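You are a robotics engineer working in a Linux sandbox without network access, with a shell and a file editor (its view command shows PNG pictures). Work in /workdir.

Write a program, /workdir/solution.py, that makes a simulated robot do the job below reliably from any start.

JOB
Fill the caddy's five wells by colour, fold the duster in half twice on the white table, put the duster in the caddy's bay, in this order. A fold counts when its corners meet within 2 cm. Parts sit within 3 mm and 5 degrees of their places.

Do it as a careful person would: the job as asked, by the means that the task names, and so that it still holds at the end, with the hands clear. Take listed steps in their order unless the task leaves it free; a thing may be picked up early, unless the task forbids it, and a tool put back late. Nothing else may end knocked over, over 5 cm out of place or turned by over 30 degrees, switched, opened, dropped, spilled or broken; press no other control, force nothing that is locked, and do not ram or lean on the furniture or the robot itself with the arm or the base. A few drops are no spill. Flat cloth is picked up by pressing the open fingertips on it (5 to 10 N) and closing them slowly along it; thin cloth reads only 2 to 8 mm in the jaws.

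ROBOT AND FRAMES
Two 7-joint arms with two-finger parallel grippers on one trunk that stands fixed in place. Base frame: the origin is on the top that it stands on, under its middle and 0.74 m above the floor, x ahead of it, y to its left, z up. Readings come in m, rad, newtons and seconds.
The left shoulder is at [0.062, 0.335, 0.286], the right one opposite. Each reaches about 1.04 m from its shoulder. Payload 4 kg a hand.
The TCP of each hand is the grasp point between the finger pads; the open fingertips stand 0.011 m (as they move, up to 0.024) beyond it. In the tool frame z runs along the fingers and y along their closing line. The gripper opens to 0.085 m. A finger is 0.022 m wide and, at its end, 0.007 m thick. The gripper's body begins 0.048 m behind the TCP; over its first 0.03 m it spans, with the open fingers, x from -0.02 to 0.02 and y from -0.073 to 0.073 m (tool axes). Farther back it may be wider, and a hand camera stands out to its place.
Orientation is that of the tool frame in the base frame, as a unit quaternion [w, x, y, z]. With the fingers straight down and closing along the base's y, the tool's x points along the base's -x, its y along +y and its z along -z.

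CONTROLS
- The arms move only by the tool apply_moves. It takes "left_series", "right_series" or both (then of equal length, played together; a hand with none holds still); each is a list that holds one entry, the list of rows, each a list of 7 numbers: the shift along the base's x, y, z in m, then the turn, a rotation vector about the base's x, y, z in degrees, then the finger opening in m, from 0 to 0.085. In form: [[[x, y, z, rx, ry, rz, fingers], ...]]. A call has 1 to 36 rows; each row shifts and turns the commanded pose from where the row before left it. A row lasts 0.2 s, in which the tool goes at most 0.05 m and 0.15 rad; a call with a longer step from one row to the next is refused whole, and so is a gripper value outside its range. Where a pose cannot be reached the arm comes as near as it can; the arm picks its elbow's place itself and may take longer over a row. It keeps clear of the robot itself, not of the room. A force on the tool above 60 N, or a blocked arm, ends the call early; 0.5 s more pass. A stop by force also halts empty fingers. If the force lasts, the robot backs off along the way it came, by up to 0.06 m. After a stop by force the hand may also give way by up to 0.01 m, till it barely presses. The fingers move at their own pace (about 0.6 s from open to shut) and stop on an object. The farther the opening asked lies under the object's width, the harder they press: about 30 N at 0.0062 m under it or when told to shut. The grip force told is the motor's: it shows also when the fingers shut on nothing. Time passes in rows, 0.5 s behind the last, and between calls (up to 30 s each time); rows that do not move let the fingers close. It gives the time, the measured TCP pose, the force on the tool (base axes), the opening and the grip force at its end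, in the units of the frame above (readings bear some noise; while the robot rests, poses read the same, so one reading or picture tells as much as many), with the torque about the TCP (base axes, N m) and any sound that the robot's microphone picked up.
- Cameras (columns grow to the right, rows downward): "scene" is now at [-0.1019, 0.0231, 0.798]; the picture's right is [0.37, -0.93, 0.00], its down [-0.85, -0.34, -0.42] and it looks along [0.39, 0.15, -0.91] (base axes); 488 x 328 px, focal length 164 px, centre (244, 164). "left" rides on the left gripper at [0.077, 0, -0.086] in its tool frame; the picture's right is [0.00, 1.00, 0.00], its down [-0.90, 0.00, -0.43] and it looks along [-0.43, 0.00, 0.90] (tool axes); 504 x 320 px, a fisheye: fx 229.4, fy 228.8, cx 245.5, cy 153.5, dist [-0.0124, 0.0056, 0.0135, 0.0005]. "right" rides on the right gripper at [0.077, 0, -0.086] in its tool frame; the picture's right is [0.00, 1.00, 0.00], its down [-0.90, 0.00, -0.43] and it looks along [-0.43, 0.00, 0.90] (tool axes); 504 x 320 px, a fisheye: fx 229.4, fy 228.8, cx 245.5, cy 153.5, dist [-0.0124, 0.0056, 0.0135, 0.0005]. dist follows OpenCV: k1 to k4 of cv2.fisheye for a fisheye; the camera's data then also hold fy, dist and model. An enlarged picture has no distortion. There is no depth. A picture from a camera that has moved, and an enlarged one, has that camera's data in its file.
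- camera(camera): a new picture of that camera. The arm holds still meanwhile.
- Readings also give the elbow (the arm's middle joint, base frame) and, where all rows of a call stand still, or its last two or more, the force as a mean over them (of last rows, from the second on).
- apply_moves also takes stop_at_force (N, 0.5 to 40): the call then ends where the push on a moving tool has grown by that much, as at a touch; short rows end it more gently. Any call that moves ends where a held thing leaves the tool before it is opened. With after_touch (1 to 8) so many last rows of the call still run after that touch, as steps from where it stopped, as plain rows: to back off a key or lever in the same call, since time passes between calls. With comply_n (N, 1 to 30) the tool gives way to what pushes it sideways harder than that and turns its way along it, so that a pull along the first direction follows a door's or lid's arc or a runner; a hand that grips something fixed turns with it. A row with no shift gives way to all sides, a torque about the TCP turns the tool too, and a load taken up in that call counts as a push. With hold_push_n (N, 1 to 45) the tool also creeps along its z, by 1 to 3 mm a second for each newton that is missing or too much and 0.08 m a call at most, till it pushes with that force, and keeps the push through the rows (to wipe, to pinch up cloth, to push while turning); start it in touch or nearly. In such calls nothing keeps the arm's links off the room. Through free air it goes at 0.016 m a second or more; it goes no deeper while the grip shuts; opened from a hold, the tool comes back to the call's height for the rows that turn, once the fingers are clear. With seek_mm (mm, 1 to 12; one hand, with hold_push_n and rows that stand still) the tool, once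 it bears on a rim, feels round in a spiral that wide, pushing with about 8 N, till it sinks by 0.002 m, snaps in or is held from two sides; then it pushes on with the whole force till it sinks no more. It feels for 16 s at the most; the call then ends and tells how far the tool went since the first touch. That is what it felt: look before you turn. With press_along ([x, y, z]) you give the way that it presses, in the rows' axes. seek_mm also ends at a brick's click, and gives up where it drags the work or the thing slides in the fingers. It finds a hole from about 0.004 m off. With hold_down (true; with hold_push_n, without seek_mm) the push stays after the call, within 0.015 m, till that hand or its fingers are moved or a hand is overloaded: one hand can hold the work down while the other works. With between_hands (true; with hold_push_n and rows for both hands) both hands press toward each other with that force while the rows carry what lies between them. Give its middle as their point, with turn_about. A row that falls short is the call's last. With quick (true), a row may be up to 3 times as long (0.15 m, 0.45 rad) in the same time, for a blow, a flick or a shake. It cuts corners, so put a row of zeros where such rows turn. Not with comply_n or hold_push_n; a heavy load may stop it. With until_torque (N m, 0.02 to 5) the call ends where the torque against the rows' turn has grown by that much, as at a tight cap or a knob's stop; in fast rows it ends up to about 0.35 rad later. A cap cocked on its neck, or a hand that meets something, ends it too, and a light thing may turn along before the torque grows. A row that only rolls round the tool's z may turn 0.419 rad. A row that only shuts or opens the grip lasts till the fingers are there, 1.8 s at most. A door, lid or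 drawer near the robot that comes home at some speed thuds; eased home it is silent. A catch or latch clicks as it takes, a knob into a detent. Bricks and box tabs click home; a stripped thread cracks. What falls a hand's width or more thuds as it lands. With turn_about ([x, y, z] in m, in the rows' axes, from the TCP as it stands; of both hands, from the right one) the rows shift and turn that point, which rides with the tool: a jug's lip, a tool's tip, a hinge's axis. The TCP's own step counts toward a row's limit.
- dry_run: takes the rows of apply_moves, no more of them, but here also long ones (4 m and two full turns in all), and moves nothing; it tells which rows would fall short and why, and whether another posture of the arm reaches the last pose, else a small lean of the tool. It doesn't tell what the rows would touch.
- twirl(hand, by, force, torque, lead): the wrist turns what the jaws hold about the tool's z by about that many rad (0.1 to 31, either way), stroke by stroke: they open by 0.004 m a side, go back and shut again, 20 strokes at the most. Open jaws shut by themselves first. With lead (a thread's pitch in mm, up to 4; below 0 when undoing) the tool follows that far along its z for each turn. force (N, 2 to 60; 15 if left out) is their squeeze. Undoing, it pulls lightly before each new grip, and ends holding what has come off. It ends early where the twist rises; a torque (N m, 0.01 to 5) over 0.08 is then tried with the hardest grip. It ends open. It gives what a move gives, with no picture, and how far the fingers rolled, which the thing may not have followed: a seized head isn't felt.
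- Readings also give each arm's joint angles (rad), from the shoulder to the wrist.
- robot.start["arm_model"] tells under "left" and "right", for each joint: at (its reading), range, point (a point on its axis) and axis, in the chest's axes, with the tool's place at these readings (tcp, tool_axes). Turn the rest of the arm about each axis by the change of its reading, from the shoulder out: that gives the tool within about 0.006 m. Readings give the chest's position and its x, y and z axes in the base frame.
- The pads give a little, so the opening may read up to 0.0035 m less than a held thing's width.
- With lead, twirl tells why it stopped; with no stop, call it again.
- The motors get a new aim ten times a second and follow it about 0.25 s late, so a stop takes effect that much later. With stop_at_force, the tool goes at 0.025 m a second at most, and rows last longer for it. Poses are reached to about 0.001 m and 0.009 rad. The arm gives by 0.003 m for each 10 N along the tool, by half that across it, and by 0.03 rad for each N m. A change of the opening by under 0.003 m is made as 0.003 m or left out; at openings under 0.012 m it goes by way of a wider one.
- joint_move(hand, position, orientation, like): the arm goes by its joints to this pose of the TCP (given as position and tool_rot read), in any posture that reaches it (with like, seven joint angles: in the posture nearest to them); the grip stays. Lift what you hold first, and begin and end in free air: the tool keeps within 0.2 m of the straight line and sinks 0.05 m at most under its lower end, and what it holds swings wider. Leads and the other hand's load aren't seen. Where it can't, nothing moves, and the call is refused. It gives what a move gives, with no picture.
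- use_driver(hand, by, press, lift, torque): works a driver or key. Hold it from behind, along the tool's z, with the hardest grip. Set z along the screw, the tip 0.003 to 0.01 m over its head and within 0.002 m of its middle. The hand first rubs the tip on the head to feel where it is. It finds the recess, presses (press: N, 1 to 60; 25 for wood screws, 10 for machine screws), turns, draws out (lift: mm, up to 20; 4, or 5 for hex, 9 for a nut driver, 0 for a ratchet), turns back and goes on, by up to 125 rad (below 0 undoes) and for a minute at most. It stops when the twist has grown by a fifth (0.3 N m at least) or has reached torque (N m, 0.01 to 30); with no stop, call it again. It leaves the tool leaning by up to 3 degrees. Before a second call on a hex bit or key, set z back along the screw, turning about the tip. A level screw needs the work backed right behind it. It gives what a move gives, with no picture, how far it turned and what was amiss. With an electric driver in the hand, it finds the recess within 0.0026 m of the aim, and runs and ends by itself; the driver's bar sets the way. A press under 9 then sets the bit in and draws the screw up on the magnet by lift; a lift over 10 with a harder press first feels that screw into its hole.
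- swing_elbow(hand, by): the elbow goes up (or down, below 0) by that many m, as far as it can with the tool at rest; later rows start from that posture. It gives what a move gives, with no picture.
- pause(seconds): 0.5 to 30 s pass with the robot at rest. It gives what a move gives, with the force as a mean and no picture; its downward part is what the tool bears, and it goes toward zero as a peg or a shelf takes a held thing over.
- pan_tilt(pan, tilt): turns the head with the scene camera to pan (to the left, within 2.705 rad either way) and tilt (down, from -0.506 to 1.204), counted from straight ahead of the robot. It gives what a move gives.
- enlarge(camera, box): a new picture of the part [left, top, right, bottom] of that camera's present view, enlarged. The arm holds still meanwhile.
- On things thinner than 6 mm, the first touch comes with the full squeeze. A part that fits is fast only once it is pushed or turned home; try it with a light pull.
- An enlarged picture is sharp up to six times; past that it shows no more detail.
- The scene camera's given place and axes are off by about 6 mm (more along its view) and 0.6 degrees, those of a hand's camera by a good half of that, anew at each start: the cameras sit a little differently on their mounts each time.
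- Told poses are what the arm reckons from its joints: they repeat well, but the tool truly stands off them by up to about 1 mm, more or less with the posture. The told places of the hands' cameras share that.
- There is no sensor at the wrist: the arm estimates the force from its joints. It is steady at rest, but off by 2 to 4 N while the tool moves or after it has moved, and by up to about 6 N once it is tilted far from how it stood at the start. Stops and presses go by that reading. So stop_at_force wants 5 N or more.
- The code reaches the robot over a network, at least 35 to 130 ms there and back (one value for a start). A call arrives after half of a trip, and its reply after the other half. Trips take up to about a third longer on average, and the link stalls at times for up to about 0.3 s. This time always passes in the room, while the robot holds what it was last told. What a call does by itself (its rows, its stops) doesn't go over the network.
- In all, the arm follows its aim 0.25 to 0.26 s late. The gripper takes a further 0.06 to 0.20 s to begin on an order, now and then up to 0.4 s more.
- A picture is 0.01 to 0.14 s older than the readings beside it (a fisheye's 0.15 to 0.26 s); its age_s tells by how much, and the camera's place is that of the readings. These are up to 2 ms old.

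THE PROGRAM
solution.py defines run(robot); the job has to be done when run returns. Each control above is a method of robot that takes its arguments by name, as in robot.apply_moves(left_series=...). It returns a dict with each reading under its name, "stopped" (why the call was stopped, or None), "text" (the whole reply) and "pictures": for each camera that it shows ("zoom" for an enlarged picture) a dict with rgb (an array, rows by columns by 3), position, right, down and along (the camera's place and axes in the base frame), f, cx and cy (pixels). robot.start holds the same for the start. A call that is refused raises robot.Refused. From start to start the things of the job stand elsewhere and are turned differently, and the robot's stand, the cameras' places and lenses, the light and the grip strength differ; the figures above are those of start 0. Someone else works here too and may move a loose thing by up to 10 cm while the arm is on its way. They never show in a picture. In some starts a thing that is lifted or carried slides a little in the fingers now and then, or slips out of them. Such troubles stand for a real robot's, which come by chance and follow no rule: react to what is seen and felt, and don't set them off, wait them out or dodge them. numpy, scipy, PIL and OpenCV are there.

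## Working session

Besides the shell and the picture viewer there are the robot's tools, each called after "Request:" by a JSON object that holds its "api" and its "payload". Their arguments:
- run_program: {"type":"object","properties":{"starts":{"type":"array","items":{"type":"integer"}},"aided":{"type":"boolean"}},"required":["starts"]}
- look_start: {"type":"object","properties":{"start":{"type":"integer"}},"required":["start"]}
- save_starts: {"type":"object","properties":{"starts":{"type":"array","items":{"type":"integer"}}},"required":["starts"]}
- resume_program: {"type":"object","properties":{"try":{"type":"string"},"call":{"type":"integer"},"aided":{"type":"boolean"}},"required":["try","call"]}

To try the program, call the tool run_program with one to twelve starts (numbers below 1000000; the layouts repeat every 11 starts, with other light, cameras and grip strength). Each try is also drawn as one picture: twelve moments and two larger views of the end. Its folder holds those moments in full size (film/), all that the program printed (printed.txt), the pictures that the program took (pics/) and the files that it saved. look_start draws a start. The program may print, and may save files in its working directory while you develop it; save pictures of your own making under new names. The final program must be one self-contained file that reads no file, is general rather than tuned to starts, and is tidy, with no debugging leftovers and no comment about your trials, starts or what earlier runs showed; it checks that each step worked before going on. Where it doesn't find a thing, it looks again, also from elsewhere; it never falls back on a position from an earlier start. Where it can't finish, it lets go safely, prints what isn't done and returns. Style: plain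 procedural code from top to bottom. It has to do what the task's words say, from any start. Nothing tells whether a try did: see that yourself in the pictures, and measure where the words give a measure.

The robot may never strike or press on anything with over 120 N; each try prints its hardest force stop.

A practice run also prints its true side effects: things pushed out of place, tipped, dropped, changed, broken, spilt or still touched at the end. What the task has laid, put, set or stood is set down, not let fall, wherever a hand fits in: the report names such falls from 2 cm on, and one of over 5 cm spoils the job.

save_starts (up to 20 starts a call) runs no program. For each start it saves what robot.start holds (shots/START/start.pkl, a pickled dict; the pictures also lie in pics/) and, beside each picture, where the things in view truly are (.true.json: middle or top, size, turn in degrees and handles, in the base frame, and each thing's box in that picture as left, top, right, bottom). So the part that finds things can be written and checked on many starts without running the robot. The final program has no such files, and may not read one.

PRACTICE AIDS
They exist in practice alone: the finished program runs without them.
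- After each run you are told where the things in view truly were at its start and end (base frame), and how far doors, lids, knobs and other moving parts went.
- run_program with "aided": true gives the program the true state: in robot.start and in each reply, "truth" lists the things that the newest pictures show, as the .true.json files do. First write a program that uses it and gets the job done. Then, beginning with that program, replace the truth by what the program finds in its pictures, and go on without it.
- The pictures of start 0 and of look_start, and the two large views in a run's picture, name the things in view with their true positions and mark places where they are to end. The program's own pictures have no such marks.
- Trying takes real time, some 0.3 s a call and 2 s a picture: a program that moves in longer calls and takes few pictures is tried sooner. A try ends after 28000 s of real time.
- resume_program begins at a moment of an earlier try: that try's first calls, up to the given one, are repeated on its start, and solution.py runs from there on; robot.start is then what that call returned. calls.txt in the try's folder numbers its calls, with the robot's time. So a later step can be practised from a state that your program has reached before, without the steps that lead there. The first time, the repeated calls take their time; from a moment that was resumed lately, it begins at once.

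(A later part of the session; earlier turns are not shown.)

```bash
cd /workdir && cat src/i_fold.py
```

```text
# ---------------------------------------------------------------- spreading the duster
# A site is a place to pinch: its spot, the heading from the outer finger to the inner one, which stays
# where it is, the turn that lines the pinch up afterwards, and whether it takes a corner.


def end_site(seen, run, sign, angle):
    """The site nearest to a stretch of hem's first (sign 1) or last end (-1) that closes at angle to the hem, or None."""
    points, ways, free = run["points"][::sign], sign * run["ways"][::sign], run["free"][::sign]
    tips = [corner["tip"] for corner in seen["corners"] if corner["clear"] > 0.8 and np.linalg.norm(corner["tip"] - points[0]) < 0.035
            and corner["inward"] @ toward(heading(ways[0]) + 45 * sign) > 0.9]
    extra = int(np.linalg.norm(points[0] - tips[0]) / PACE) if tips else 0
    if tips:
        points = np.vstack([np.linspace(tips[0], points[0], extra, endpoint=False), points])
        ways, free = np.pad(ways, ((extra, 0), (0, 0)), "edge"), np.pad(free, (extra, 0), "edge")
    along, inward = PINCH * toward(angle)
    count = int(along / PACE)
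    first, inside = (4, 0.009) if tips and angle == 45 else (8 if tips else 5, 0.015)
    for k in range(first, len(points) - count - 4):
        if free[k - 4:k + count + 5].min() > 0.025 + inward:
            way, closing = ways[k + count // 2], heading(ways[k + count // 2]) + sign * angle
            return {"spot": points[k] + (inside if k < 6 else 0.015) * sign * left_of(way) + PINCH / 2 * toward(closing), "closing": closing, "way": way,
                    "corner": bool(tips) and k < 12, "start": (k - extra) * PACE, "used": along, "angle": angle}
    return None


def hem_holds(seen, runs):
    """Pairs of sites on one stretch of hem, with the span of cloth between them, the most promising first."""
    holds = []
    for run in runs:
        ends = ([end_site(seen, run, sign, angle) for angle in (0, 20, 45)] for sign in (1, -1))
        options = []
        for a, b in itertools.product(*([site for site in sites if site] for sites in ends)):
            length, chord = len(run["points"]) * PACE - a["start"] - b["start"], b["spot"] - a["spot"]
            span = min(length - a["used"] - b["used"] - 0.006, np.linalg.norm(chord) + 0.01)
            merit = length + sum(0.08 * site["corner"] - 0.0003 * abs(site["angle"] - 45 * site["corner"]) for site in (a, b))
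            if span > (0.115 if a["corner"] or b["corner"] else 0.15):
                sites = [dict(site, twist=wrap(heading(sign * chord) - heading(site["way"]))) for site, sign in ((a, 1), (b, -1))]
                options.append((merit, sites, span))
        holds += sorted(options, key=lambda hold: -hold[0])[:3]
    return [hold[1:] for hold in sorted(holds, key=lambda hold: -hold[0])]


def corner_holds(seen):
    """Pairs of sites at two neighbouring corners, with the span of cloth between them; first those from which whole sides hang."""
    cloth, holds = seen["places"][seen["patch"]], []
    for pair in itertools.permutations(clear_corners(seen), 2):
        chord = pair[1]["tip"] - pair[0]["tip"]
        twists = [wrap(heading(chord) + angle - heading(corner["inward"])) for corner, angle in zip(pair, (45, 135))]
        if 0.26 < np.linalg.norm(chord) < 0.325 and np.abs(twists).max() < 25:
            sites = [{"spot": corner["tip"] + (INSET + PINCH / 2) * corner["inward"], "closing": heading(corner["inward"]),
                      "corner": True, "twist": twist, "angle": "C"} for corner, twist in zip(pair, twists)]
            sides = [cloth[np.abs((cloth - corner["tip"]) @ unit(chord)) < 0.03] - corner["tip"] for corner in pair]
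            merit = min((side @ left_of(unit(chord))).max() for side in sides)
            holds.append((merit - 0.05 * all(near_any(corner, S["laid by"]) for corner in pair), sites, SIDE - 0.081))
    return [hold[1:] for hold in sorted(holds, key=lambda hold: -hold[0])]


def rim_holds(seen, corners):
    """Pairs of sites at one of the corners and far from it on the duster's rim, with the span of cloth between them."""
    inner, shade = (ndimage.distance_transform_edt(seen["patch"]) * FINE > 0.012) * 1.0, ndimage.gaussian_filter(seen["shade"], 1)
    holds = []
    for (rank, corner), length in itertools.product(enumerate(corners), (0.24, 0.21)):
        first, offs = corner["tip"] + (INSET + 0.002 if "clear" in corner else 0.022) * corner["inward"], np.arange(-60, 61, 2)
        rays = first + np.arange(0.03, length, 0.002)[:, None, None] * toward(heading(corner["inward"]) + offs).T
        shades = read_map(seen, shade, rays)
        offs = offs[(read_map(seen, inner, rays).min(0) > 0.5) & (np.abs(shades[2:] - shades[:-2]).max(0) < 0.16)]
        for off, order in ((offs[0], 1), (offs[-1], -1)) if len(offs) else ():
            closing = heading(corner["inward"]) + off
            sites = [{"spot": first + PINCH / 2 * toward(closing), "closing": closing, "corner": True, "twist": 0},
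                     {"spot": first + (length - PINCH / 2) * toward(closing), "closing": closing + 180, "corner": False, "twist": 0}]
            holds.append((length - 0.002 * off * order - 0.1 * rank, sites[::order], length - 2 * PINCH - 0.006))
    return [hold[1:] for hold in sorted(holds, key=lambda hold: -hold[0])]


def clear_corners(seen):
    """The corners that show well enough to be pinched, the best first."""
    return sorted((corner for corner in seen["corners"] if corner["clear"] > 0.85 and corner["depth"] > 0.04),
                  key=lambda corner: -corner["clear"] - 0.15 * corner["bare"] - 4 * min(corner["depth"], 0.06))


def ends_of(seen):
    """The two ends of the duster as it lies, where its corners tend to be, the more pointed one first."""
    cloth, outline = seen["places"][seen["patch"]], outline_of(seen)[0][::4]
    apart = np.linalg.norm(outline[:, None] - outline, axis=2)
    tips = outline[list(np.unravel_index(np.argmax(apart), apart.shape))]
    near = [cloth[np.linalg.norm(cloth - tip, axis=1) < 0.07] for tip in tips]
    return [{"tip": tips[k], "inward": unit(near[k].mean(0) - tips[k]), "depth": 0.056, "bare": 1.0}
            for k in np.argsort([len(points) for points in near])]


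def near_any(corner, spots):
    return any(np.linalg.norm(corner["tip"] - spot) < 0.08 for spot in spots)


def single_sites(seen, runs):
    """Sites by which one hand can draw the duster out: corners and ends, then hem, then the cloth round its middle."""
    corners = sorted(clear_corners(seen) + ends_of(seen), key=lambda corner: corner["bare"] < 0.6 or near_any(corner, S["laid by"]))
    sites = [{"spot": corner["tip"] + (INSET + PINCH / 2 if "clear" in corner else 0.04) * corner["inward"], "closing": heading(corner["inward"]),
              "corner": True, "end": "clear" not in corner} for corner in corners]
    ends = [end_site(seen, run, sign, 0) for run in sorted(runs, key=lambda run: -len(run["points"])) for sign in (1, -1)]
    sites += sorted((site for site in ends if site), key=lambda site: not site["corner"])
    cloth = seen["places"][ndimage.binary_erosion(seen["patch"], iterations=12)]
    middle = cloth.mean(0)
    long, short = np.linalg.svd(cloth[::20] - middle, full_matrices=False)[2]
    for way in (long, -long, short, -short):
        spot = cloth[np.argmin(np.linalg.norm(cloth - middle - 0.7 * ((cloth - middle) @ way).max() * way, axis=1))]
        sites += [{"spot": spot, "closing": heading(-way) + turn, "corner": False} for turn in (90, 0)]
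    return [dict(site, twist=0) for site in sites]


def tried(sites):
    """Whether these sites have been tried in vain since the duster was last laid."""
    return any(len(earlier) == len(sites) and all(np.linalg.norm(a["spot"] - b["spot"]) < 0.01 and abs(wrap(a["closing"] - b["closing"])) < 20
                                                  for a, b in zip(earlier, sites)) for earlier in S["tried"])


def lay_by(seen, lay, sites, span=None):
    """Pinches the duster at one or two sites, lets it hang and draws it out on the table; tells if there was a way to try."""
    def as_held(grips):
        held = {hand: changed(pose, (*PINCH / 2 * jaw_line(pose, site["closing"]), 0, site["twist"]), opening=0.0)
                for (hand, pose), site in zip(grips.items(), sites)}
        return spanned(held, span) if span else held

    leads, liked = [heading(sites[0]["spot"] - seen["places"][seen["patch"]].mean(0))], kite_headings
    if span:
        leads, liked = [heading(sites[1]["spot"] - sites[0]["spot"]) - 90], lambda grips: S["edges"][0][1] + np.array([0, 90])
    for slack, leans in ((0, (0,)), (20, (0,)), (0, (-20, 0, 20)))[:4 - len(sites)]:
        choices = pinch_choices(*((site["spot"], site["closing"], PINCH) for site in sites), slack=slack, leans=leans)
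        choices = [(grips, as_held(grips)) for grips in choices]
        choices = [(grips, held) for grips, held in choices if not span or gap_between(held).min() > 0.012]
        plan = plan_lay([held for _, held in choices], leads, lay, liked) if choices else None
        if plan:
            break
    else:
        return False
    grips = next(grips for grips, held in choices if held is plan["grips"])
    inward = {hand: jaw_line(pose, site["closing"]) for (hand, pose), site in zip(grips.items(), sites)}
    trace("sites", [(site["spot"].round(3).tolist(), round(site["closing"]), site.get("angle", "e" if site.get("end") else "r" if span else None), site["corner"], round(site["twist"])) for site in sites], span, slack, leans, "OVER" if lay is OVER_EDGE else "")
    S["tried"].append(sites)
    sweeps = {hand: -0.02 * site["corner"] * inward[hand] for hand, site in zip(grips, sites)}
    if pinch(grips, seen, 10, {hand: PINCH / 2 * way for hand, way in inward.items()}, sweeps=sweeps):
        S["shares"] = S["shares"] + [share_open(seen)] if span else []
        if follow(plan):
            S["tried"].clear()
    at_corner = [hand for hand, site in zip(grips, sites) if site["corner"] and holding(hand) and S["aim"][hand][2] < 0.06]
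    others = [hand for hand in grips if hand not in at_corner and S["aim"][hand][2] < 0.06]
    if others:
        move_together({hand: changed(S["aim"][hand], z=min(S["aim"][hand][2], 0.038)) for hand in others})
        let_go(*others, opening=0.03)
    if at_corner:
        unpinch({hand: -turned(inward[hand], S["aim"][hand][3] - grips[hand][3]) for hand in at_corner}, 0.07, 0.012)
    return True


def spread(seen):
    """Makes one move toward a flat duster: by two places on its rim while that opens it further, else by one."""
    runs, shares, ends = hem_runs(seen), S["shares"] + [share_open(seen)], ends_of(seen)
    patience = 5 if shares[-1] > 0.85 else 3
    holds = []
    if len(shares) <= patience or max(shares[-patience:]) > max(shares[:-patience]) + 0.03:
        corners = [corner for corner in clear_corners(seen) if corner["bare"] > 0.6]
        if np.linalg.norm(ends[0]["tip"] - ends[1]["tip"]) > 0.35:
            corners += [end for end in ends if not near_any(end, [corner["tip"] for corner in corners])]
        corners.sort(key=lambda corner: not near_any(corner, S["laid by"]))
        pairs = corner_holds(seen)
        holds = [(OVER_EDGE, *hold) for hold in pairs]
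        for sites, span in pairs + hem_holds(seen, runs)[:9] + (rim_holds(seen, corners)[:8] if shares[-1] > 0.3 else []):
            holds += [(lay, sites, span) for lay in (OVER_EDGE, SHEET if all(site["corner"] for site in sites) else FLAPPING)]
    holds += [(KITE, [site]) for site in single_sites(seen, runs)]
    if not any(lay_by(seen, *hold) for hold in holds if not tried(hold[1])):
        if not S["tried"]:
            raise Stuck("the duster can't be pinched where it lies")
        S["tried"].clear()


# ---------------------------------------------------------------- folding the duster

P = dict(strip=(STRIP_OVER_EDGE, STRIP), open1=0.04, taut=0.002, back1=0.003, most1=OPEN)


def set_back(plan, by):
    """The plan with its pinches moved into the half that ends on top, which has the shorter way round the fold."""
    shift = -by * turned(plan["way"], -plan["turn"])
    return dict(plan, grips={hand: changed(pose, shift) for hand, pose in plan["grips"].items()})


def plan_first_fold(seen, corners):
    """The plan to lift a flat duster by the middles of two facing edges and lay it doubled, or None."""
    plans = []
    for lay, (a, b) in itertools.product(P["strip"], creases_of(seen, np.array([corner["tip"] for corner in corners]))):
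        leads = heading(b["spot"] - a["spot"]) + np.array([90, -90])
        choices = pinch_choices(*((edge["spot"] + 0.016 * edge["inward"], leads[0], P["open1"]) for edge in (a, b)))
        plan = plan_lay(choices, leads, lay, lambda grips: [0, 180])
        if plan:
            plans.append(set_back(dict(plan, stops=[spanned(stop, np.linalg.norm(b["spot"] - a["spot"]) - 0.032 + P["taut"]) for stop in plan["stops"]]), P["back1"]))
        if plans and lay is STRIP_OVER_EDGE and len(plans) > 1:
            break
    return min(plans, key=lambda plan: plan["cost"], default=None)


def first_fold(seen, plan):
    """Makes the first fold; gives the way that its back faces, or None."""
    if pinch(plan["grips"], seen, 7, most=P["most1"]) and follow(plan):
        let_go(*HANDS)
        return {"way": plan["way"]}
    return None


# The table's edge gives room for a finger under the cloth, so that a hand can take all its layers by their faces.
END_BITE, CORNER_BITE = 0.016, 0.024  # how far in from an edge and from a corner's tip the fingertips are set
DRAWN_IN = 0.01  # about how much more cloth the jaws draw in as they shut

# The fingertips' way from one end of the doubled duster to the other: share, height, how far the hand is tipped back, opening.
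OVER_THE_FOLD = ((0.0, 0.02, 55, 0), (0.055, 0.042, 45, 0), (0.17, 0.072, 25, 0), (0.34, 0.112, 10, 0), (0.5, 0.135, 0, 0),
                 (0.64, 0.108, -15, 0), (0.77, 0.073, -30, 0), (0.88, 0.046, -45, 0), (1.0, 0.02, -55, 0), (1.0, 0.02, -55, 0.016))


def edgewise(spot, z, yaw, lean, out, tilt, opening):
    """The pose of that yaw and lean, tipped so that its wrist leads along out, whose lower fingertip stands at spot and z."""
    pose, tip = make_pose(spot, z, yaw, lean, opening=opening), tipping(out, tilt)
    pose = oriented(pose, tip @ axes_of(pose))
    pose[:3] -= tip @ at(np.sign(tilt) * out * opening / 2, 0) + (0.024 - 0.013 * (opening / OPEN) ** 2) * axes_of(pose)[:, 2]
    return pose


def at_brink(spot, out):
    """Where, on the line through spot along out, a fingertip that points back along it just clears the table's edge."""
    brink, inland = min(S["edges"], key=lambda edge: out @ toward(edge[1]))
    room = 0.006 + 0.011 * abs(out @ toward(inland + 90)) - (brink - spot) @ toward(inland)
    return spot + out * room / max(-out @ toward(inland), 0.1)


def clear_at_brink(hand, poses):
    """Whether the hand can take the poses, clear of things and, but for its fingers, of the table."""
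< truncated lines 235-256 >
...akes the grip at the table's edge, if the duster still lies as seen; tells whether the jaws hold it."""
    hand = grip["hand"]
    park(other(hand))
    if not (travel(hand, grip["reach"][0]) and unmoved(seen)):
        return False
    if move(hand, *grip["reach"][1:], step=0.025):
        peek("under", hand)
        play({hand: grip["shut"]})
        rest(1.0)
        trace("taken", width(hand))
        peek("taken", hand)
        if holding(hand):
            return True
    move(hand, changed(S["aim"][hand], opening=0.08), *grip["reach"][1::-1], step=0.025)
    return False


def slide_to_brink(seen, corners, table_edge, edges, suits):
    """Slides the duster until one of its edges (place, way out, bite) stands over the table's and its corners suit.

    Gives where its corners then ought to be, or None if there is no way.
    """
    (brink, inland), goals = table_edge, []
    for (edge, out, bite), aside, slant in itertools.product(edges, np.arange(-0.2, 0.21, 0.01), (0, -12, 12, -25, 25)):
        turn = wrap(inland + slant + 180 - heading(out))
        spot = at_brink(brink + aside * left_of(toward(inland)), turned(out, turn))
        goals.append((spot + turned(corners.mean(0) - edge + bite * out, turn), turn, 0.004 * abs(slant)))
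    return slide(seen, corners, goals, suits)


def ends_of_strip(corners):
    """The two ends of the doubled duster, each as the place to hold it, the way out and the bite."""
    ends = 0.58 * corners[[2, 3]] + 0.42 * corners[[1, 0]]
    return [(ends[k], unit(ends[k] - ends[1 - k]), END_BITE) for k in (0, 1)]


def over_the_fold(grip, taken, corners):
    """The stops by which the grip, made while the doubled duster's corners lay at taken, lays its end on the other one."""
    (before, out_before, _), (end, out, _), (far, _, _) = ends_of_strip(taken)[grip["end"]], *ends_of_strip(corners)[::1 - 2 * grip["end"]]
    offset = turned(grip["spot"] - before, heading(out) - heading(out_before))
    start, goal = end + offset, far + offset - 2 * (offset @ out) * out
    turn = wrap(heading(corners[1] - corners[2]) + heading(corners[0] - corners[3]) - heading(out) - heading(out_before) - 180)
    scale = np.linalg.norm(goal - start) / 0.266
    return [edgewise(start + share * (goal - start), z * scale, grip["yaw"] + share * turn, grip["lean"], turned(grip["out"], share * turn),
                     np.clip(tilt, -grip["ahead"], grip["tilt"]), opening) for share, z, tilt, opening in OVER_THE_FOLD]


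def drawn_back(pose):
    return changed(pose, -0.04 * axes_of(pose)[:, 2])


def plan_second_fold(corners, least_tilt=45):
    """The grip at the table's edge by which one end of the doubled duster can be laid on the other, or None."""
    for k, end in enumerate(ends_of_strip(corners)):
        for ahead, grip in itertools.product(range(55, least_tilt - 11, -10), face_grips(*end, least_tilt)):
            grip, taken = dict(grip, end=k, ahead=ahead), corners + DRAWN_IN * end[1]
            stops = over_the_fold(grip, taken, taken)
            if clear_at_brink(grip["hand"], through(grip["shut"][-1], stops + [drawn_back(stops[-1])])):
                return grip
    return None


def second_fold(seen, corners, grip):
    """Lays one end of the doubled duster on the other, watching how far the lower half is dragged along.

    Gives the way that its back then faces and which of the back's corners is the closed one, or None.
    """
    hand, out = grip["hand"], grip["out"]
    trace("second", hand, grip["spot"], out, grip["tilt"], grip["lean"], grip["ahead"])
    if not take_by_faces(seen, grip):
        return None
    taken = dragged(corners + DRAWN_IN * out, out)
    if not (move(hand, *over_the_fold(grip, taken, taken)[:5], step=0.015) and holding(hand)):
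        return None
    stops = over_the_fold(grip, taken, dragged(taken, out))
    if not (move(hand, *stops[5:-1], step=0.012) and holding(hand)):
        return None
    glance("over")
    move(hand, *stops[-1:] * 3, drawn_back(stops[-1]), step=0.012)
    return {"way": out, "closed": int((corners[0] - corners[3]) @ left_of(out) > 0)}


def neat(seen, way, folds):
    """The corners of the duster, its back facing way, if it lies neatly folded that many times; else None."""
    corners = folded_corners(seen, way)
    if corners is None:
        return None
    sides = sides_of(corners)
    trace("neat", folds, sides, share_open(seen))
    over = sides - np.array([SIDE / folds, SIDE / 2] * 2)
    return corners if -0.025 < over.min() and over.max() < 0.02 else None


# ---------------------------------------------------------------- into the bay

# The fingertips' way up from the table's edge: how far out, how high, and how far the hand is tipped.
FROM_BRINK = ((0.0, 0.03, 55), (-0.015, 0.08, 45), (-0.05, 0.14, 25), (-0.11, 0.215, 0))
# Their way along a diagonal of the bay: how far the held corners are past its middle, how high, and how far the hand is tipped ahead.
ONTO_BAY = ((-0.075, 0.221, 0), (-0.074, 0.181, 10), (-0.023, 0.147, 20), (0.031, 0.095, 35), (0.068, 0.048, 45), (0.102, 0.027, 45))
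BESIDE = 0.052  # how far beside the free corners the far hand holds the pack to pass it on


def holds_on_pack(corners, closed):
    """Where the pack is held (place, way out, bite): at its free corners, or beside them where only the far hand reaches an edge."""
    tip, sides = corners[closed - 2], [unit(corners[closed - 2] - corners[closed - k]) for k in (1, 3)]
    if len(S["edges"]) > 1:
        return [(tip, unit(sum(sides)), CORNER_BITE)]
    return [(tip - BESIDE * along, out, END_BITE) for along, out in (sides, sides[::-1])]


def way_into_bay(pose, bite):
    """The way and the stops by which the near hand, from which the pack hangs in pose, lays it in the bay; None if there is none."""
    hand, (middle, (along, away)) = S["near"], bay_frame()
    options = []
    for way, turn, most in itertools.product((unit(away + along), unit(away - along), unit(along - away), unit(-along - away)), (90, -90), (45, 35)):
        yaw = wound(hand, edgewise(middle, 0.1, heading(way) + turn, pose[4], way, 0, 0))[3]
        stops = [edgewise(middle + (ahead - bite) * way, z, yaw, pose[4], way, min(tilt, most), 0.0) for ahead, z, tilt in ONTO_BAY]
        poses = through(stops[0], stops[1:] + [drawn_back(stops[-1])])
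        if fits(hand, np.vstack([stops[0], poses]), obstacles(duster=False), 0.04, 0.005) and gap_to_table(poses).min() > 0.01:
            options.append((abs(yaw - pose[3]) + 300 * (way @ away < 0) - 10 * most, way, stops))
    return min(options, key=lambda option: option[0])[1:] if options else None


def passing_on(grip, tip):
    """The poses in which the far hand offers the pack, its free corners up, and the near hand takes them; None if there are none."""
    far, near, out = grip["hand"], S["near"], grip["out"]
    bite, aside = (tip - grip["spot"]) @ out, (tip - grip["spot"]) @ left_of(out)
    beside, things = np.sign(aside) * left_of(out), obstacles(duster=False)
    facing = 90 if near == "left" else -90
    for lean, place, off in itertools.product((15, 30, 45), ((0.33, 0.0), (0.38, 0.0), (0.28, 0.0)), (0, 30, -30)):
        offer = wound(far, edgewise(place, 0.24, grip["yaw"] + facing + off - heading(beside),
                                    grip["lean"] - 45 * np.sign(toward(grip["yaw"]) @ beside), out, 0, 0))
        shift = np.array([abs(aside) - bite, abs(aside) + bite]) / np.sqrt(2)
        take = wound(near, edgewise(place + shift[0] * toward(facing + off), 0.24 + shift[1] - CORNER_BITE - DRAWN_IN, facing + off, lean, out, 0, 0))
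        both = {far: np.array([offer, offer, drawn_back(offer)]), near: np.array([drawn_back(drawn_back(take)), take, take])}
        if (all(fits(hand, poses, things, 0.06) for hand, poses in both.items()) and gap_between(both).min() > 0.004
                and way_into_bay(take, CORNER_BITE + DRAWN_IN)):
            return offer, take
    return None


def plan_carry(corners, closed, least_tilt=35):
    """The grip at the table's edge by which the pack can be taken to the bay, with the stops that lift it; or None."""
    for hold in holds_on_pack(corners, closed):
        for grip in face_grips(*hold, least_tilt):
            hand, out = grip["hand"], grip["out"]
            lift = [edgewise(grip["spot"] + off * out, z, grip["yaw"], grip["lean"], out, min(grip["tilt"], tilt), 0.0) for off, z, tilt in FROM_BRINK]
            if (hand == S["near"]) == (len(S["edges"]) > 1) and clear_at_brink(hand, through(grip["shut"][-1], lift)):
                if way_into_bay(lift[-1], hold[2] + DRAWN_IN) if hand == S["near"] else passing_on(grip, corners[closed - 2] + DRAWN_IN * out):
                    return dict(grip, lift=lift)
    return None


def carry_pack(hand, goal):
    """Takes the hanging pack to goal, well over the things on the table; tells whether it got there in the jaws."""
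    things = obstacles(duster=False)
    things[:, 2] += 0.07 * (things[:, 3] < 0.5)
    arrived = holding(hand) and travel(hand, goal, load=0.215, least=0.24, step=0.025, things=things)
    rest()
    return arrived and holding(hand)


def pass_on(grip, tip):
    """Passes the pack from the far hand to the near one; tells whether that holds it."""
    far, near, poses = grip["hand"], S["near"], passing_on(grip, tip)
    trace("pass", poses)
    if not (poses and carry_pack(far, poses[0])):
        return False
    take = changed(poses[1], opening=0.07)
    if not (travel(near, drawn_back(drawn_back(take)), least=0.3) and move(near, take, step=0.015) and holding(far)):
        return False
    peek("offered", "scene", near)
    move(near, *[changed(take, opening=opening) for opening in (0.05, 0.03, 0.015, 0)])
    rest(1.0)
    trace("passed", width(near))
    if not holding(near):
        move(near, take, drawn_back(drawn_back(take)), step=0.015)
        return False
    opened = changed(S["aim"][far], opening=0.03)
    move(far, opened, opened, opened, drawn_back(drawn_back(opened)), step=0.015)
    peek("passed", "scene")
    park(far)
    return True


def carry_to_bay(seen, corners, closed, grip):
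    """Takes the pack by its free corners and lays it in the bay; gives the way that they face, or None."""
    hand, out = S["near"], grip["out"]
    if not take_by_faces(seen, grip):
        return None
    tip = dragged(corners + DRAWN_IN * out, out)[closed - 2]
    bite = (tip - grip["spot"]) @ out if grip["hand"] == hand else CORNER_BITE + DRAWN_IN
    trace("bite", bite)
    if not (move(grip["hand"], *grip["lift"], step=0.015) and (grip["hand"] == hand or pass_on(grip, tip))):
        return None
    for _ in range(3):
        before, (way, stops) = bay_frame()[0], way_into_bay(S["aim"][hand], bite) or (None, None)
        if not (stops and carry_pack(hand, stops[0])):
            return None
        trace("over the bay", way, width(hand), stops[-1])
        if not follow_caddy(look(hand)) or np.linalg.norm(bay_frame()[0] - before) < 0.005:
            break
    if not (move(hand, *stops[1:], step=0.015) and holding(hand)):
        return None
    peek("laid", hand)
    opened = changed(stops[-1], opening=0.022)
    off = drawn_back(opened)
    move(hand, opened, opened, opened, off, changed(off, z=0.13), step=0.015)
    return {"way": way}


def see_in_bay():
    """Maps the duster in the bay with the near hand's camera."""
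    hand = S["near"]
    if not any(view(hand, at(bay_frame()[0], 0), away, 10, (0, 30, -30, 60, -60)) for away in (0.33, 0.42)):
        raise Stuck("the duster can't be checked in the bay")
    follow_caddy(look(hand))
    middle = bay_frame()[0]
    return map_duster(look(hand, around(middle, 0.17)), around(middle, 0.14)[:, :2], 0.012)


def lies_in_bay(seen, way):
    """Whether the duster lies folded within the bay's walls, its free corners toward way."""
    middle, axes = bay_frame()
    inside = np.all(np.abs((seen["places"][seen["patch"]] - middle) @ axes.T) < BAY / 2 + 0.005, axis=1)
    trace("in bay", inside.mean(), (seen["places"][seen["patch"]].mean(0) - middle) @ axes.T)
    return seen["patch"].any() and neat(seen, way, 2) is not None and inside.mean() > 0.98


def flaw_of(seen, corners):
    """What keeps the four corners of the open duster from being folded, as a way to mend it; None if nothing does."""
    rough = [corner for corner in corners if corner["lies"] == "rough"]
    if rough:
        return lambda: S["touch-ups"] < 3 and treat(seen, rough, uncurl if S["touch-ups"] == 2 else iron)
    pair, lack = slackest(corners)
    trace("lack", lack, sides_of(np.array([corner["tip"] for corner in corners])))
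    return (lambda: stretch(seen, pair, lack + 0.003)) if lack > 0.006 else None


def fold_duster():
    S.update({"heap": np.zeros((0, 4)), "tried": [], "shares": [], "laid by": [], "touch-ups": 0})
    folds, laid, corners = 0, None, None
    for _ in range(120):
        put_down()
        seen = see_duster(0.002 + 0.003 * folds)
        if folds:
            corners = neat(seen, laid["way"], folds) if corners is None else found_again(seen, corners)
        if corners is None:
            folds, own = 0, sheet_corners(seen)
        trace("round", folds, share_open(seen), [] if folds else [corner["lies"] for corner in own])
        if folds == 0:
            shown = len(own) == 4 and all(corner["lies"] != "hidden" for corner in own)
            mend = flaw_of(seen, own) if shown else None
            if mend and S["touch-ups"] < 8 and mend():
                S["touch-ups"] += 1
                continue
            plan = plan_first_fold(seen, own) if shown and not mend else None
            if plan is None:
                spread(seen)
                S["touch-ups"] = 0
                continue
        else:
            plan = plan_second_fold(corners) if folds == 1 else plan_carry(corners, laid["closed"])
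            if plan is None:
                if folds == 1:
                    corners = slide_to_brink(seen, corners, S["edges"][-1], ends_of_strip(corners), lambda tips: plan_second_fold(tips, 55))
                else:
                    corners = slide_to_brink(seen, corners, S["edges"][0], holds_on_pack(corners, laid["closed"]),
                                             lambda tips: plan_carry(tips, laid["closed"], 45))
                if corners is None:
                    raise Stuck("the arms have no room to go on with the folded duster")
                continue
        trace("fold", folds + 1)
        done = first_fold(seen, plan) if folds == 0 else second_fold(seen, corners, plan) if folds == 1 else carry_to_bay(seen, corners, laid["closed"], plan)
        if done:
            folds, laid, corners, S["shares"] = folds + 1, done, None, []
        if folds == 3:
            seen = see_in_bay()
            if lies_in_bay(seen, laid["way"]):
                put_down()
                return
            folds = 0
            if seen["patch"].any():
                spread(seen)
    raise Stuck("the duster is not folded and in the bay")
```

```bash
cd /workdir && sed -n 230,260p src/i_fold.py && cat src/h_cloth.py
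```

```text
    return spot + out * room / max(-out @ toward(inland), 0.1)


def clear_at_brink(hand, poses):
    """Whether the hand can take the poses, clear of things and, but for its fingers, of the table."""
    centres, radii = balls_at(poses)
    gaps = np.hypot(np.maximum(beyond_edges(centres), 0), np.maximum(centres[..., 2], 0)) - radii
    return gaps[:, 6:].min() > 0.004 and fits(hand, poses, obstacles(duster=False), 0.05)


def face_grips(edge, out, bite, least_tilt):
    """The ways to take by its faces, about bite deep, cloth whose edge stands out over the table's toward out."""
    spot = at_brink(edge, out)
    if beyond_edges(spot + 0.01 * out) - beyond_edges(spot) < 0.007 or not -0.004 < (edge - spot) @ out - bite < 0.009:
        return
    for tilt, lean, hand, turn in itertools.product(range(55, least_tilt - 1, -10), (0, -15, 15), (S["near"], other(S["near"])), (90, -90)):
        yaw = wound(hand, edgewise(spot, 0, heading(out) + turn, lean, out, 0, 0))[3]
        reach = [edgewise(spot + off * out, z, yaw, lean, out, tilt, 0.08)
                 for off, z in ((bite + 0.012, 0.05), (bite + 0.012, -0.04), (0, -0.04), (0, 0.002))]
        if posture(hand, np.array(reach))[2].min() > 0.05 and clear_at_brink(hand, through(reach[0], reach[1:])):
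            shut = np.array([edgewise(spot, 0.002, yaw, lean, out, tilt, opening) for opening in (*np.linspace(0.07, 0.014, 7), 0)])
            if clear_at_brink(hand, shut):
                yield {"hand": hand, "spot": spot, "out": out, "yaw": yaw, "lean": lean, "tilt": tilt, "reach": reach, "shut": shut}


def take_by_faces(seen, grip):
    """Makes the grip at the table's edge, if the duster still lies as seen; tells whether the jaws hold it."""
    hand = grip["hand"]
    park(other(hand))
    if not (travel(hand, grip["reach"][0]) and unmoved(seen)):
        return False
# ---------------------------------------------------------------- pinching and laying cloth

# Ways of laying hanging cloth. stops: how far before their end the hands pass, how high, and how far
# they are tipped ahead. The cloth ends from behind to ahead of the hands and half to either side.
KITE = dict(stops=((-0.37, 0.44, 0), (-0.35, 0.4, 0), (0, 0.05, 0)), behind=0.38, ahead=0.03, half=0.07, overhang=-0.06, ease=45)
SHEET = dict(stops=((-0.317, 0.337, 0), (-0.312, 0.307, 0), (-0.265, 0.27, 0), (-0.16, 0.165, 0), (-0.06, 0.072, 0), (0, 0.046, 0)),
             behind=0.272, ahead=0.038, half=0.155, overhang=0.1, ease=30)
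FLAPPING = dict(SHEET, stops=((-0.325, 0.385, 0), (-0.322, 0.335, 0), (-0.26, 0.28, 0)) + SHEET["stops"][3:], behind=0.294, ahead=0.04, ease=40)
OVER_EDGE = dict(SHEET, stops=((-0.355, 0.36, 0), (-0.355, 0.19, 0), (-0.275, 0.17, 0), (-0.17, 0.1, 0), (-0.09, 0.065, 0), (0, 0.046, 0)),
                 ease=50, inland=0.297)
STRIP = dict(stops=((-0.2, 0.2, 0), (-0.19, 0.175, 0), (-0.13, 0.145, 0), (-0.07, 0.1, 0), (-0.03, 0.05, 0), (0, 0.032, 0)),
             behind=0.15, ahead=0.01, half=0.155, overhang=0.05, ease=15)
STRIP_OVER_EDGE = dict(STRIP, stops=((-0.22, 0.2, 0), (-0.22, 0.1, 0), (-0.16, 0.075, 0), (-0.08, 0.05, 0), (0, 0.032, 0)), inland=0.185, ease=50)
PACK = dict(stops=((-0.23, 0.195, 20), (-0.22, 0.17, 20), (-0.16, 0.14, 25), (-0.1, 0.095, 35), (-0.06, 0.058, 40),
                   (-0.035, 0.041, 45), (0, 0.041, 45)), behind=0.14, ahead=0.025, half=0.08, overhang=0.05, ease=0)
PACK_OVER_EDGE = dict(PACK, stops=((-0.18, 0.195, 0), (-0.18, 0.09, 0), (-0.13, 0.07, 0), (-0.06, 0.06, 0), (0, 0.05, 0)),
                      behind=0.12, inland=0.145, ease=45, turn=50)
EASINGS = np.array(sorted(itertools.product(range(-50, 51, 10), repeat=2), key=lambda tilt: np.hypot(*tilt)))
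LEEWAY = 0.012 * toward(np.arange(0, 360, 90)).T  # how far from its planned place cloth may come to lie
ONE_LAYER_RIDGE, TWO_LAYER_RIDGE, FOUR_LAYER_RIDGE = 0.0014, 0.0029, 0.0046  # the least that the jaws read on them
PINCH = 0.042  # the opening from which one layer is pinched
INSET = 0.012  # how far inside a corner's tip the outer finger is set
TIPS = 0.0225  # how far the half-shut fingertips stand beyond the TCP


def fingertips(pose):
    return pose[..., :2] + TIPS * axes_of(pose)[..., :2, 2]


def eased(hand, pose, most, count):
    """So many of the poses that the arm can take by tilting about the fingertips, the least tilted first.

    On the table the jaws stay level.
    """
    tilts = EASINGS[(np.hypot(*EASINGS.T) <= most) & ((EASINGS[:, 1] == 0) | (pose[2] > 0.045))]
    poses = np.tile(pose, (len(tilts), 1))
    poses[:, 4:6] += tilts
    poses[:, :2] += fingertips(pose) - fingertips(poses)
    poses = poses[posture(hand, poses)[2] > 0.04][:count]
    return poses[(gap_to_robot(hand, poses) > 0.012) & (gap_to_table(poses) > 0.01)] if len(poses) else poses


def passable(paths, things):
    """Whether the hands can follow the paths, clear of things and of each other."""
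    return (all(fits(hand, poses, things, 0.0, 0.005) for hand, poses in paths.items())
            and (len(paths) < 2 or gap_between(paths).min() > 0.005))


def pinch_poses(hand, spot, closing, opening, slack=0, leans=(0,)):
    """The poses in which the hand can pinch at spot, closing along that heading or slack beside it."""
    poses, things = [], obstacles(duster=False)
    for turn, off, lean in itertools.product((90, -90), sorted({-slack, 0, slack}), leans):
        pose = make_pose(spot, 0.025, closing + turn + off, lean, opening=opening)
        for pose in eased(hand, wound(hand, changed(pose, spot - fingertips(pose))), 0 if lean else 20, 5)[:1]:
            if fits(hand, np.array([pose, changed(pose, z=0.1)]), things, 0.0):
                poses.append(pose)
    return poses


def pinch_choices(*pinches, slack=0, leans=(0,)):
    """All ways in which the hands can make the pinches (spot, closing, opening), one each."""
    choices = []
    for hands in itertools.permutations(HANDS, len(pinches)):
        poses = [pinch_poses(hand, *pinch, slack, leans) for hand, pinch in zip(hands, pinches)]
        choices += [dict(zip(hands, choice)) for choice in itertools.product(*poses)]
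    return [grips for grips in choices if len(grips) < 2 or gap_between(grips).min() > 0.015]


def jaw_line(pose, closing):
    """The way along which the jaws close, taken in the sense of the heading closing."""
    way = toward(pose[3] + 90)
    return way * np.sign(way @ toward(closing))


def carried(grips, place, turn, way, tilt, ease):
    """The grips moved as one, their middle to place, turned and tipped; None if they can't get there.

    The hands tilt by up to ease where they need that to reach or to keep clear of each other.
    """
    middle = np.mean([pose[:3] for pose in grips.values()], axis=0)
    turning = tipping(way, tilt) @ Rotation.from_euler("z", turn, degrees=True).as_matrix()
    poses, strain = {}, {}
    for hand, pose in grips.items():
        new = oriented(changed(pose, (0, 0, 0, turn), opening=0.0), turning @ axes_of(pose))
        new[:3] = place + turning @ (pose[:3] - middle)
        poses[hand] = eased(hand, new, ease, 12 * len(grips))
        strain[hand] = np.sum((poses[hand] - new)[:, 4:6] ** 2, axis=1)
        if not len(poses[hand]):
            return None
    least = {hand: poses[hand][0] for hand in grips}
    if len(grips) < 2 or gap_between(least).min() > 0.012:
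        return least
    cost = np.where(gaps_crosswise(poses) > 0.012, strain["left"][:, None] + strain["right"], np.inf)
    best = np.unravel_index(np.argmin(cost), cost.shape)
    return {hand: poses[hand][best[HANDS.index(hand)]] for hand in grips} if np.isfinite(cost[best]) else None


def spanned(grips, span):
    """The grips of both hands, moved apart until their fingertips are span from each other."""
    apart = fingertips(grips["left"]) - fingertips(grips["right"])
    shift = (unit(apart) * span - apart) / 2
    return {"left": changed(grips["left"], shift), "right": changed(grips["right"], -shift)}


def in_cloths_way():
    """What the cloth has to keep clear of on the table, as rows (x, y, radius)."""
    things = obstacles(duster=False)
    return np.vstack([robot_feet(), things[:, :3] + np.outer(things[:, 3] > 0.1, [0, 0, 0.03])])


def places_to_lay(lay, way):
    """Where the hands may end so that the cloth lies on the open table, and what each place costs."""
    things = in_cloths_way()[:, None]
    middles = np.array(list(itertools.product(np.arange(0.15, 0.5, 0.012), np.arange(-0.24, 0.25, 0.03))))
    ends = middles + way * (lay["behind"] - lay["ahead"]) / 2
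    if "inland" in lay:
        brink, inland = S["edges"][0]
        ends = brink + lay["inland"] * way + np.outer(np.arange(-0.12, 0.121, 0.015), left_of(way))
        middles = ends - way * (lay["behind"] - lay["ahead"]) / 2
    along, across = (things[..., :2] - ends) @ way, np.abs((things[..., :2] - ends) @ left_of(way))
    good = np.full(len(ends), "inland" not in lay or way @ toward(inland) > 0.99)
    for behind, gap, overhang in ((lay["behind"], 0.02, -0.016), (-lay["stops"][0][0], 0.0, lay["overhang"])):
        beyond = np.maximum(np.maximum(-behind - along, along - lay["ahead"]), 0)
        good &= (np.hypot(beyond, np.maximum(across - lay["half"], 0)) - things[..., 2]).min(0) > gap
        good &= ends[:, 0] + max(way[0] * lay["ahead"], -way[0] * behind) + lay["half"] * abs(way[1]) < S["edge"] + overhang
    return ends[good], np.linalg.norm(middles[good] - [min(S["edge"] - 0.175, 0.4), 0], axis=1)


def plan_lay(choices, leads, lay, liked, suits=lambda stop, way: True):
    """Picks grips among the choices and the stops by which they lay the cloth on the table, or None.

    leads are the headings, as the cloth is held now, that may go first; liked(grips) are the best to lay along;
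    suits(last stop, way) tells whether the work can go on from where the cloth would then lie.
    """
    options = []
    for direction in range(-180, 180, 15):
        ends, costs = places_to_lay(lay, toward(direction))
        for grips, lead in itertools.product(choices, leads):
            turn = wrap(direction - lead)
            if abs(turn) > lay.get("turn", 180):
                continue
            winding = max(abs(pose[3] - bearing(hand, pose)) + 2 * abs(pose[4]) for hand, pose in grips.items())
            cost = 0.0004 * abs(turn) + 0.0002 * winding + 0.002 * np.abs(wrap(direction - np.array(liked(grips)))).min()
            options += [(cost + extra, grips, turn, toward(direction), end) for end, extra in zip(ends, costs)]
    things, top, failures = obstacles(duster=False), lay["stops"][0][1], collections.Counter()
    for cost, grips, turn, way, end in sorted(options, key=lambda option: option[0]):
        if failures[id(grips), turn] > 15 or sum(failures.values()) > 1200:
            continue
        stops = []
        for back, z, tilt in lay["stops"][::-1]:
            stops.insert(0, carried(grips, at(end + back * way, z), turn, way, tilt, lay["ease"]))
            if stops[0] is None:
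                break
        else:
            middle = np.mean([pose[:3] for pose in grips.values()], axis=0)
            heights = [top] if np.linalg.norm(middle[:2] - bay_frame()[0]) < 0.15 else [min(top, 0.3), top / 2]
            lifts = (carried(grips, at(middle, max(middle[2], z)), 0, way, 0, lay["ease"]) for z in heights)
            stops.insert(0, next((lift for lift in lifts if lift), None))
            if stops[0] is not None and not suits(stops[-1], way):
                continue
            if stops[0] is not None and passable(together(grips, stops, 0.05), things):
                trace("plan", cost, turn, way.round(2), end, {hand: pose[3:6] for hand, pose in grips.items()})
                return {"grips": grips, "stops": stops, "way": way, "turn": turn, "cost": cost}
        failures[id(grips), turn] += 1
    trace("no plan", len(choices), len(options))
    return None


def holding(*hands):
    return all(S["aim"][hand][6] == 0 and width(hand) > 0.0006 for hand in hands)


def touch(grips, seen, sweeps=None):
    """Sets the fingertips on the cloth in the poses, if it still lies as seen; tells whether they stand there.

    With sweeps, the hands come down aslant, from that far before their places.
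    """
    park(*(hand for hand in HANDS if hand not in grips))
    before = {hand: changed(pose, -sweeps[hand]) for hand, pose in grips.items()} if sweeps else grips
    if not travel_together({hand: changed(pose, z=0.085) for hand, pose in before.items()}, 0.1, obstacles(duster=False)):
        return False
    if seen and not unmoved(seen):
        return False
    if sweeps:
        move_together({hand: changed(pose, z=0.05) for hand, pose in before.items()},
                      {hand: changed(pose, 0.2 * sweeps[hand], z=0.033) for hand, pose in before.items()},
                      {hand: changed(pose, z=0.029) for hand, pose in grips.items()}, step=0.008)
    come_down(grips)
    return True


def come_down(grips):
    move_together({hand: changed(pose, z=min(0.045, S["aim"][hand][2])) for hand, pose in grips.items()})
    for hand in grips:
        move(hand, changed(S["aim"][hand], z=0.005), step=0.004, stop_at_force=5)


def shut_on_cloth(grips, push, drifts=None):
    """Shuts the pressed fingers slowly along the cloth while the hands drift."""
    starts, opening = dict(S["aim"]), max(pose[6] for pose in grips.values())
    shares = [1, *np.arange(opening, 0.009, -0.0063) / opening, 0]
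    for _ in range(2):
        play({hand: np.array([changed(starts[hand], drifts[hand] * (1 - share) if drifts else (), S["aim"][hand][2], pose[6] * share)
                              for share in shares]) for hand, pose in grips.items()}, hold_push_n=push, press_along=[0, 0, -1])
        if not S["now"]["stopped"]:
            break
        shares = np.linspace(min(1, max(width(hand) for hand in grips) / opening), 0, 4)
    rest()
    trace("pinched", [(hand, round(float(measured(hand)[2]), 4), width(hand)) for hand in grips], push)


def pinch(grips, seen, push, drifts=None, most=OPEN, sweeps=None):
    """Pinches the cloth in the poses, if it still lies as seen; tells whether the jaws hold it.

    Jaws that come up empty try harder; jaws that read over most are propped open by a fold and bite again.
    """
    if not touch(grips, seen, sweeps):
        return False
    empty = grips
    for tries in range(3):
        if tries:
            move_together({hand: changed(S["aim"][hand], z=0.036, opening=0.012) for hand in empty},
                          {hand: changed(pose, z=0.05) for hand, pose in empty.items()})
            come_down(empty)
        shut_on_cloth(empty, push + 4 * tries, drifts)
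        empty = {hand: pose for hand, pose in grips.items() if width(hand) < ONE_LAYER_RIDGE}
        if not empty:
            break
    for _ in range(2):
        propped = {hand: changed(S["aim"][hand], z=0.034, opening=0.034) for hand in grips if width(hand) > most}
        if propped:
            move_together({hand: changed(pose, z=0.032, opening=0.0) for hand, pose in propped.items()}, propped, propped)
            come_down(propped)
            shut_on_cloth(propped, push)
    return holding(*grips)


def spread_fingers(shifts, opening, push):
    """Opens the pressed fingers on the cloth while the hands shift, and lifts them off."""
    shares = np.append([0] * 5, np.linspace(0, 1, 17))
    play({hand: np.array([changed(S["aim"][hand], share * shift, opening=max(S["aim"][hand][6], share * opening)) for share in shares])
          for hand, shift in shifts.items()}, hold_push_n=push, press_along=[0, 0, -1])
    move_together({hand: changed(S["aim"][hand], z=0.08) for hand in shifts})


def unpinch(outs, opening, back=0.0):
    """Sets pinches down, backing off by that much, and spreads them flat: the finger on the side of out draws away."""
    move_together({hand: changed(S["aim"][hand], -back * out, z=0.032) for hand, out in outs.items()}, step=0.005)
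    spread_fingers({hand: (opening / 2 + back) * out for hand, out in outs.items()}, opening, 9)


def effort(grips):
    return sum(np.abs(pose - S["aim"][hand])[:6] @ [300, 300, 0, 1, 3, 3] for hand, pose in grips.items())


def iron(seen, corners):
    """Smooths out what pinches have left in corners: pressed fingers spread along each diagonal, then across it.

    Tells whether the hands could get at the corners.
    """
    for inset, turn, shift in ((0.066, 0, 0.036), (0.036, 90, 0.0)):
        spots = [(corner["tip"] + inset * corner["inward"], heading(corner["inward"]) + turn, 0.08) for corner in corners]
        choices = pinch_choices(*spots, slack=20)
        if not choices:
            return bool(turn)
        grips = {hand: changed(pose, opening=0.004) for hand, pose in min(choices, key=effort).items()}
        trace("iron", [corner["tip"] for corner in corners])
        if not touch(grips, None if turn else seen):
            break
        spread_fingers({hand: -shift * corner["inward"] for hand, corner in zip(grips, corners)}, 0.08, 10)
    return True


def uncurl(seen, corners):
    """Takes the curl out of corners: each is pinched along its diagonal and spread flat again.

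    Tells whether the hands could get at the corners.
    """
    inset, opening = 0.009, 0.032
    spots = [(corner["tip"] + (inset + opening / 2) * corner["inward"], heading(corner["inward"]), opening) for corner in corners]
    choices = pinch_choices(*spots) or pinch_choices(*spots, slack=20)
    if not choices:
        return False
    grips = min(choices, key=effort)
    inward = {hand: jaw_line(pose, spot[1]) for (hand, pose), spot in zip(grips.items(), spots)}
    trace("uncurl", inset, [corner["tip"] for corner in corners])
    if touch(grips, seen, {hand: -0.025 * way for hand, way in inward.items()}):
        shut_on_cloth(grips, 7, {hand: opening / 2 * way for hand, way in inward.items()})
        spread_fingers({hand: -(opening / 2 + 0.0065) * way for hand, way in inward.items()}, opening + 0.013, 7)
    return True


def stretch(seen, corners, by):
    """Draws the cloth between two corners taut: the hands press on them and move apart. Tells whether they could get at them."""
    spots = [(corner["tip"] + 0.035 * corner["inward"], heading(corner["inward"]) + 90, 0.02) for corner in corners]
    choices = pinch_choices(*spots, slack=20) or pinch_choices(*spots, slack=60)
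    if not choices:
        return False
    grips, way = min(choices, key=effort), unit(corners[0]["tip"] - corners[1]["tip"])
    trace("stretch", by, [corner["tip"] for corner in corners])
    if touch(grips, seen):
        spread_fingers({hand: sign * by / 2 * way for hand, sign in zip(grips, (1, -1))}, 0.02, 6)
    return True


def treat(seen, corners, treatment):
    """Treats two of the corners at once, or else one; tells whether the hands could get at any."""
    return any(treatment(seen, list(some)) for count in (2, 1) for some in itertools.combinations(corners, count))


def slide(seen, corners, goals, suits):
    """Slides the folded duster under pressed fingers to the nearest of the goals (place, turn, extra cost) at which its corners suit.

    Gives where its corners then ought to be, or None if there is no way.
    """
    middle, things = corners.mean(0), in_cloths_way()

    def clear(tips):
        return all((to_segment(things[:, :2], a, b) - things[:, 2]).min() > 0 for a, b in zip(tips, np.roll(tips, 1, axis=0)))

    for place, turn, _ in sorted(goals, key=lambda goal: np.linalg.norm(goal[0] - middle) + 0.001 * abs(goal[1]) + goal[2]):
        if not (all(clear(moved(corners, place, turn, share)) for share in (1, 0.8, 0.6)) and suits(moved(corners, place, turn))):
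            continue
        for hand in sorted(HANDS, key=lambda hand: abs(np.linalg.norm(S["shoulder"][hand][:2] - (place + middle) / 2) - 0.42)):
            yaw = heading((place + middle) / 2 - S["shoulder"][hand][:2])
            start, end = make_pose(middle, 0.02, yaw - turn / 2, opening=0.07), make_pose(place, 0.02, yaw + turn / 2, opening=0.07)
            if passable({hand: line(start, end)}, obstacles(duster=False)):
                trace("slide", hand, middle, place, turn)
                if not touch({hand: start}, seen):
                    return corners
                start = S["aim"][hand]
                play({hand: np.vstack([start, line(start, changed(end, z=start[2]), 0.012, 5.5)])}, hold_push_n=5, press_along=[0, 0, -1])
                move(hand, changed(S["aim"][hand], z=0.09))
                return moved(corners, place, S["aim"][hand][3] - start[3])
    return None


def follow(plan):
    """Lifts the cloth and lays it by the plan; tells whether it is still held at the end."""
    for stops, step in ((plan["stops"][:2], 0.025), (plan["stops"][2:], 0.018)):
        for _ in range(2):
            arrived = move_together(*stops, step=step)
            hindered = S["now"]["stopped"] and "left the tool" not in S["now"]["stopped"]
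            rest()
            trace("laid", arrived, [width(hand) for hand in plan["grips"]], [(S["aim"][hand] - stops[-1][hand]).round(3) for hand in plan["grips"]] if not arrived else "")
            glance("laid")
            if hindered or not holding(*plan["grips"]):
                return False
            if arrived:
                break
            stops = stops[-1:]
    S["laid by"] = [pose[:2] for pose in plan["stops"][-1].values()]
    return all(np.abs(S["aim"][hand] - pose)[:3].max() < 0.03 for hand, pose in plan["stops"][-1].items())


def let_go(*hands, opening=0.022):
    """Opens the jaws, draws the fingers off the cloth and lifts the hands."""
    play({hand: np.array([changed(S["aim"][hand], opening=max(opening, S["aim"][hand][6]))] * 3) for hand in hands})
    off = {hand: changed(S["aim"][hand], -0.045 * axes_of(S["aim"][hand])[:, 2]) for hand in hands}
    move_together(off, {hand: changed(pose, (0, 0, 0.03)) for hand, pose in off.items()})


def kite_headings(grips):
    return [90 if "left" in grips else -90]


def put_down():
    """Gets the duster out of the hands, laid on the table, and the arms out of the way."""
    rest()
    held = sorted((hand for hand in HANDS if holding(hand)), key=lambda hand: S["aim"][hand][0])
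    for hand in HANDS:
        now = S["aim"][hand]
        if hand not in held[:1] and now[2] < 0.35:
            let_go(hand)
        elif hand not in held[:1]:
            grip(hand, 0.03)
    if held:
        hand = held[0]
        if S["aim"][hand][2] > 0.07:
            park(other(hand))
            plan = plan_lay([{hand: S["aim"][hand]}], range(0, 360, 45), KITE, kite_headings)
            if plan is None or not follow(plan):
                move(hand, changed(S["aim"][hand], z=0.06), stop_at_force=10)
        let_go(hand)
    park(*HANDS)
```

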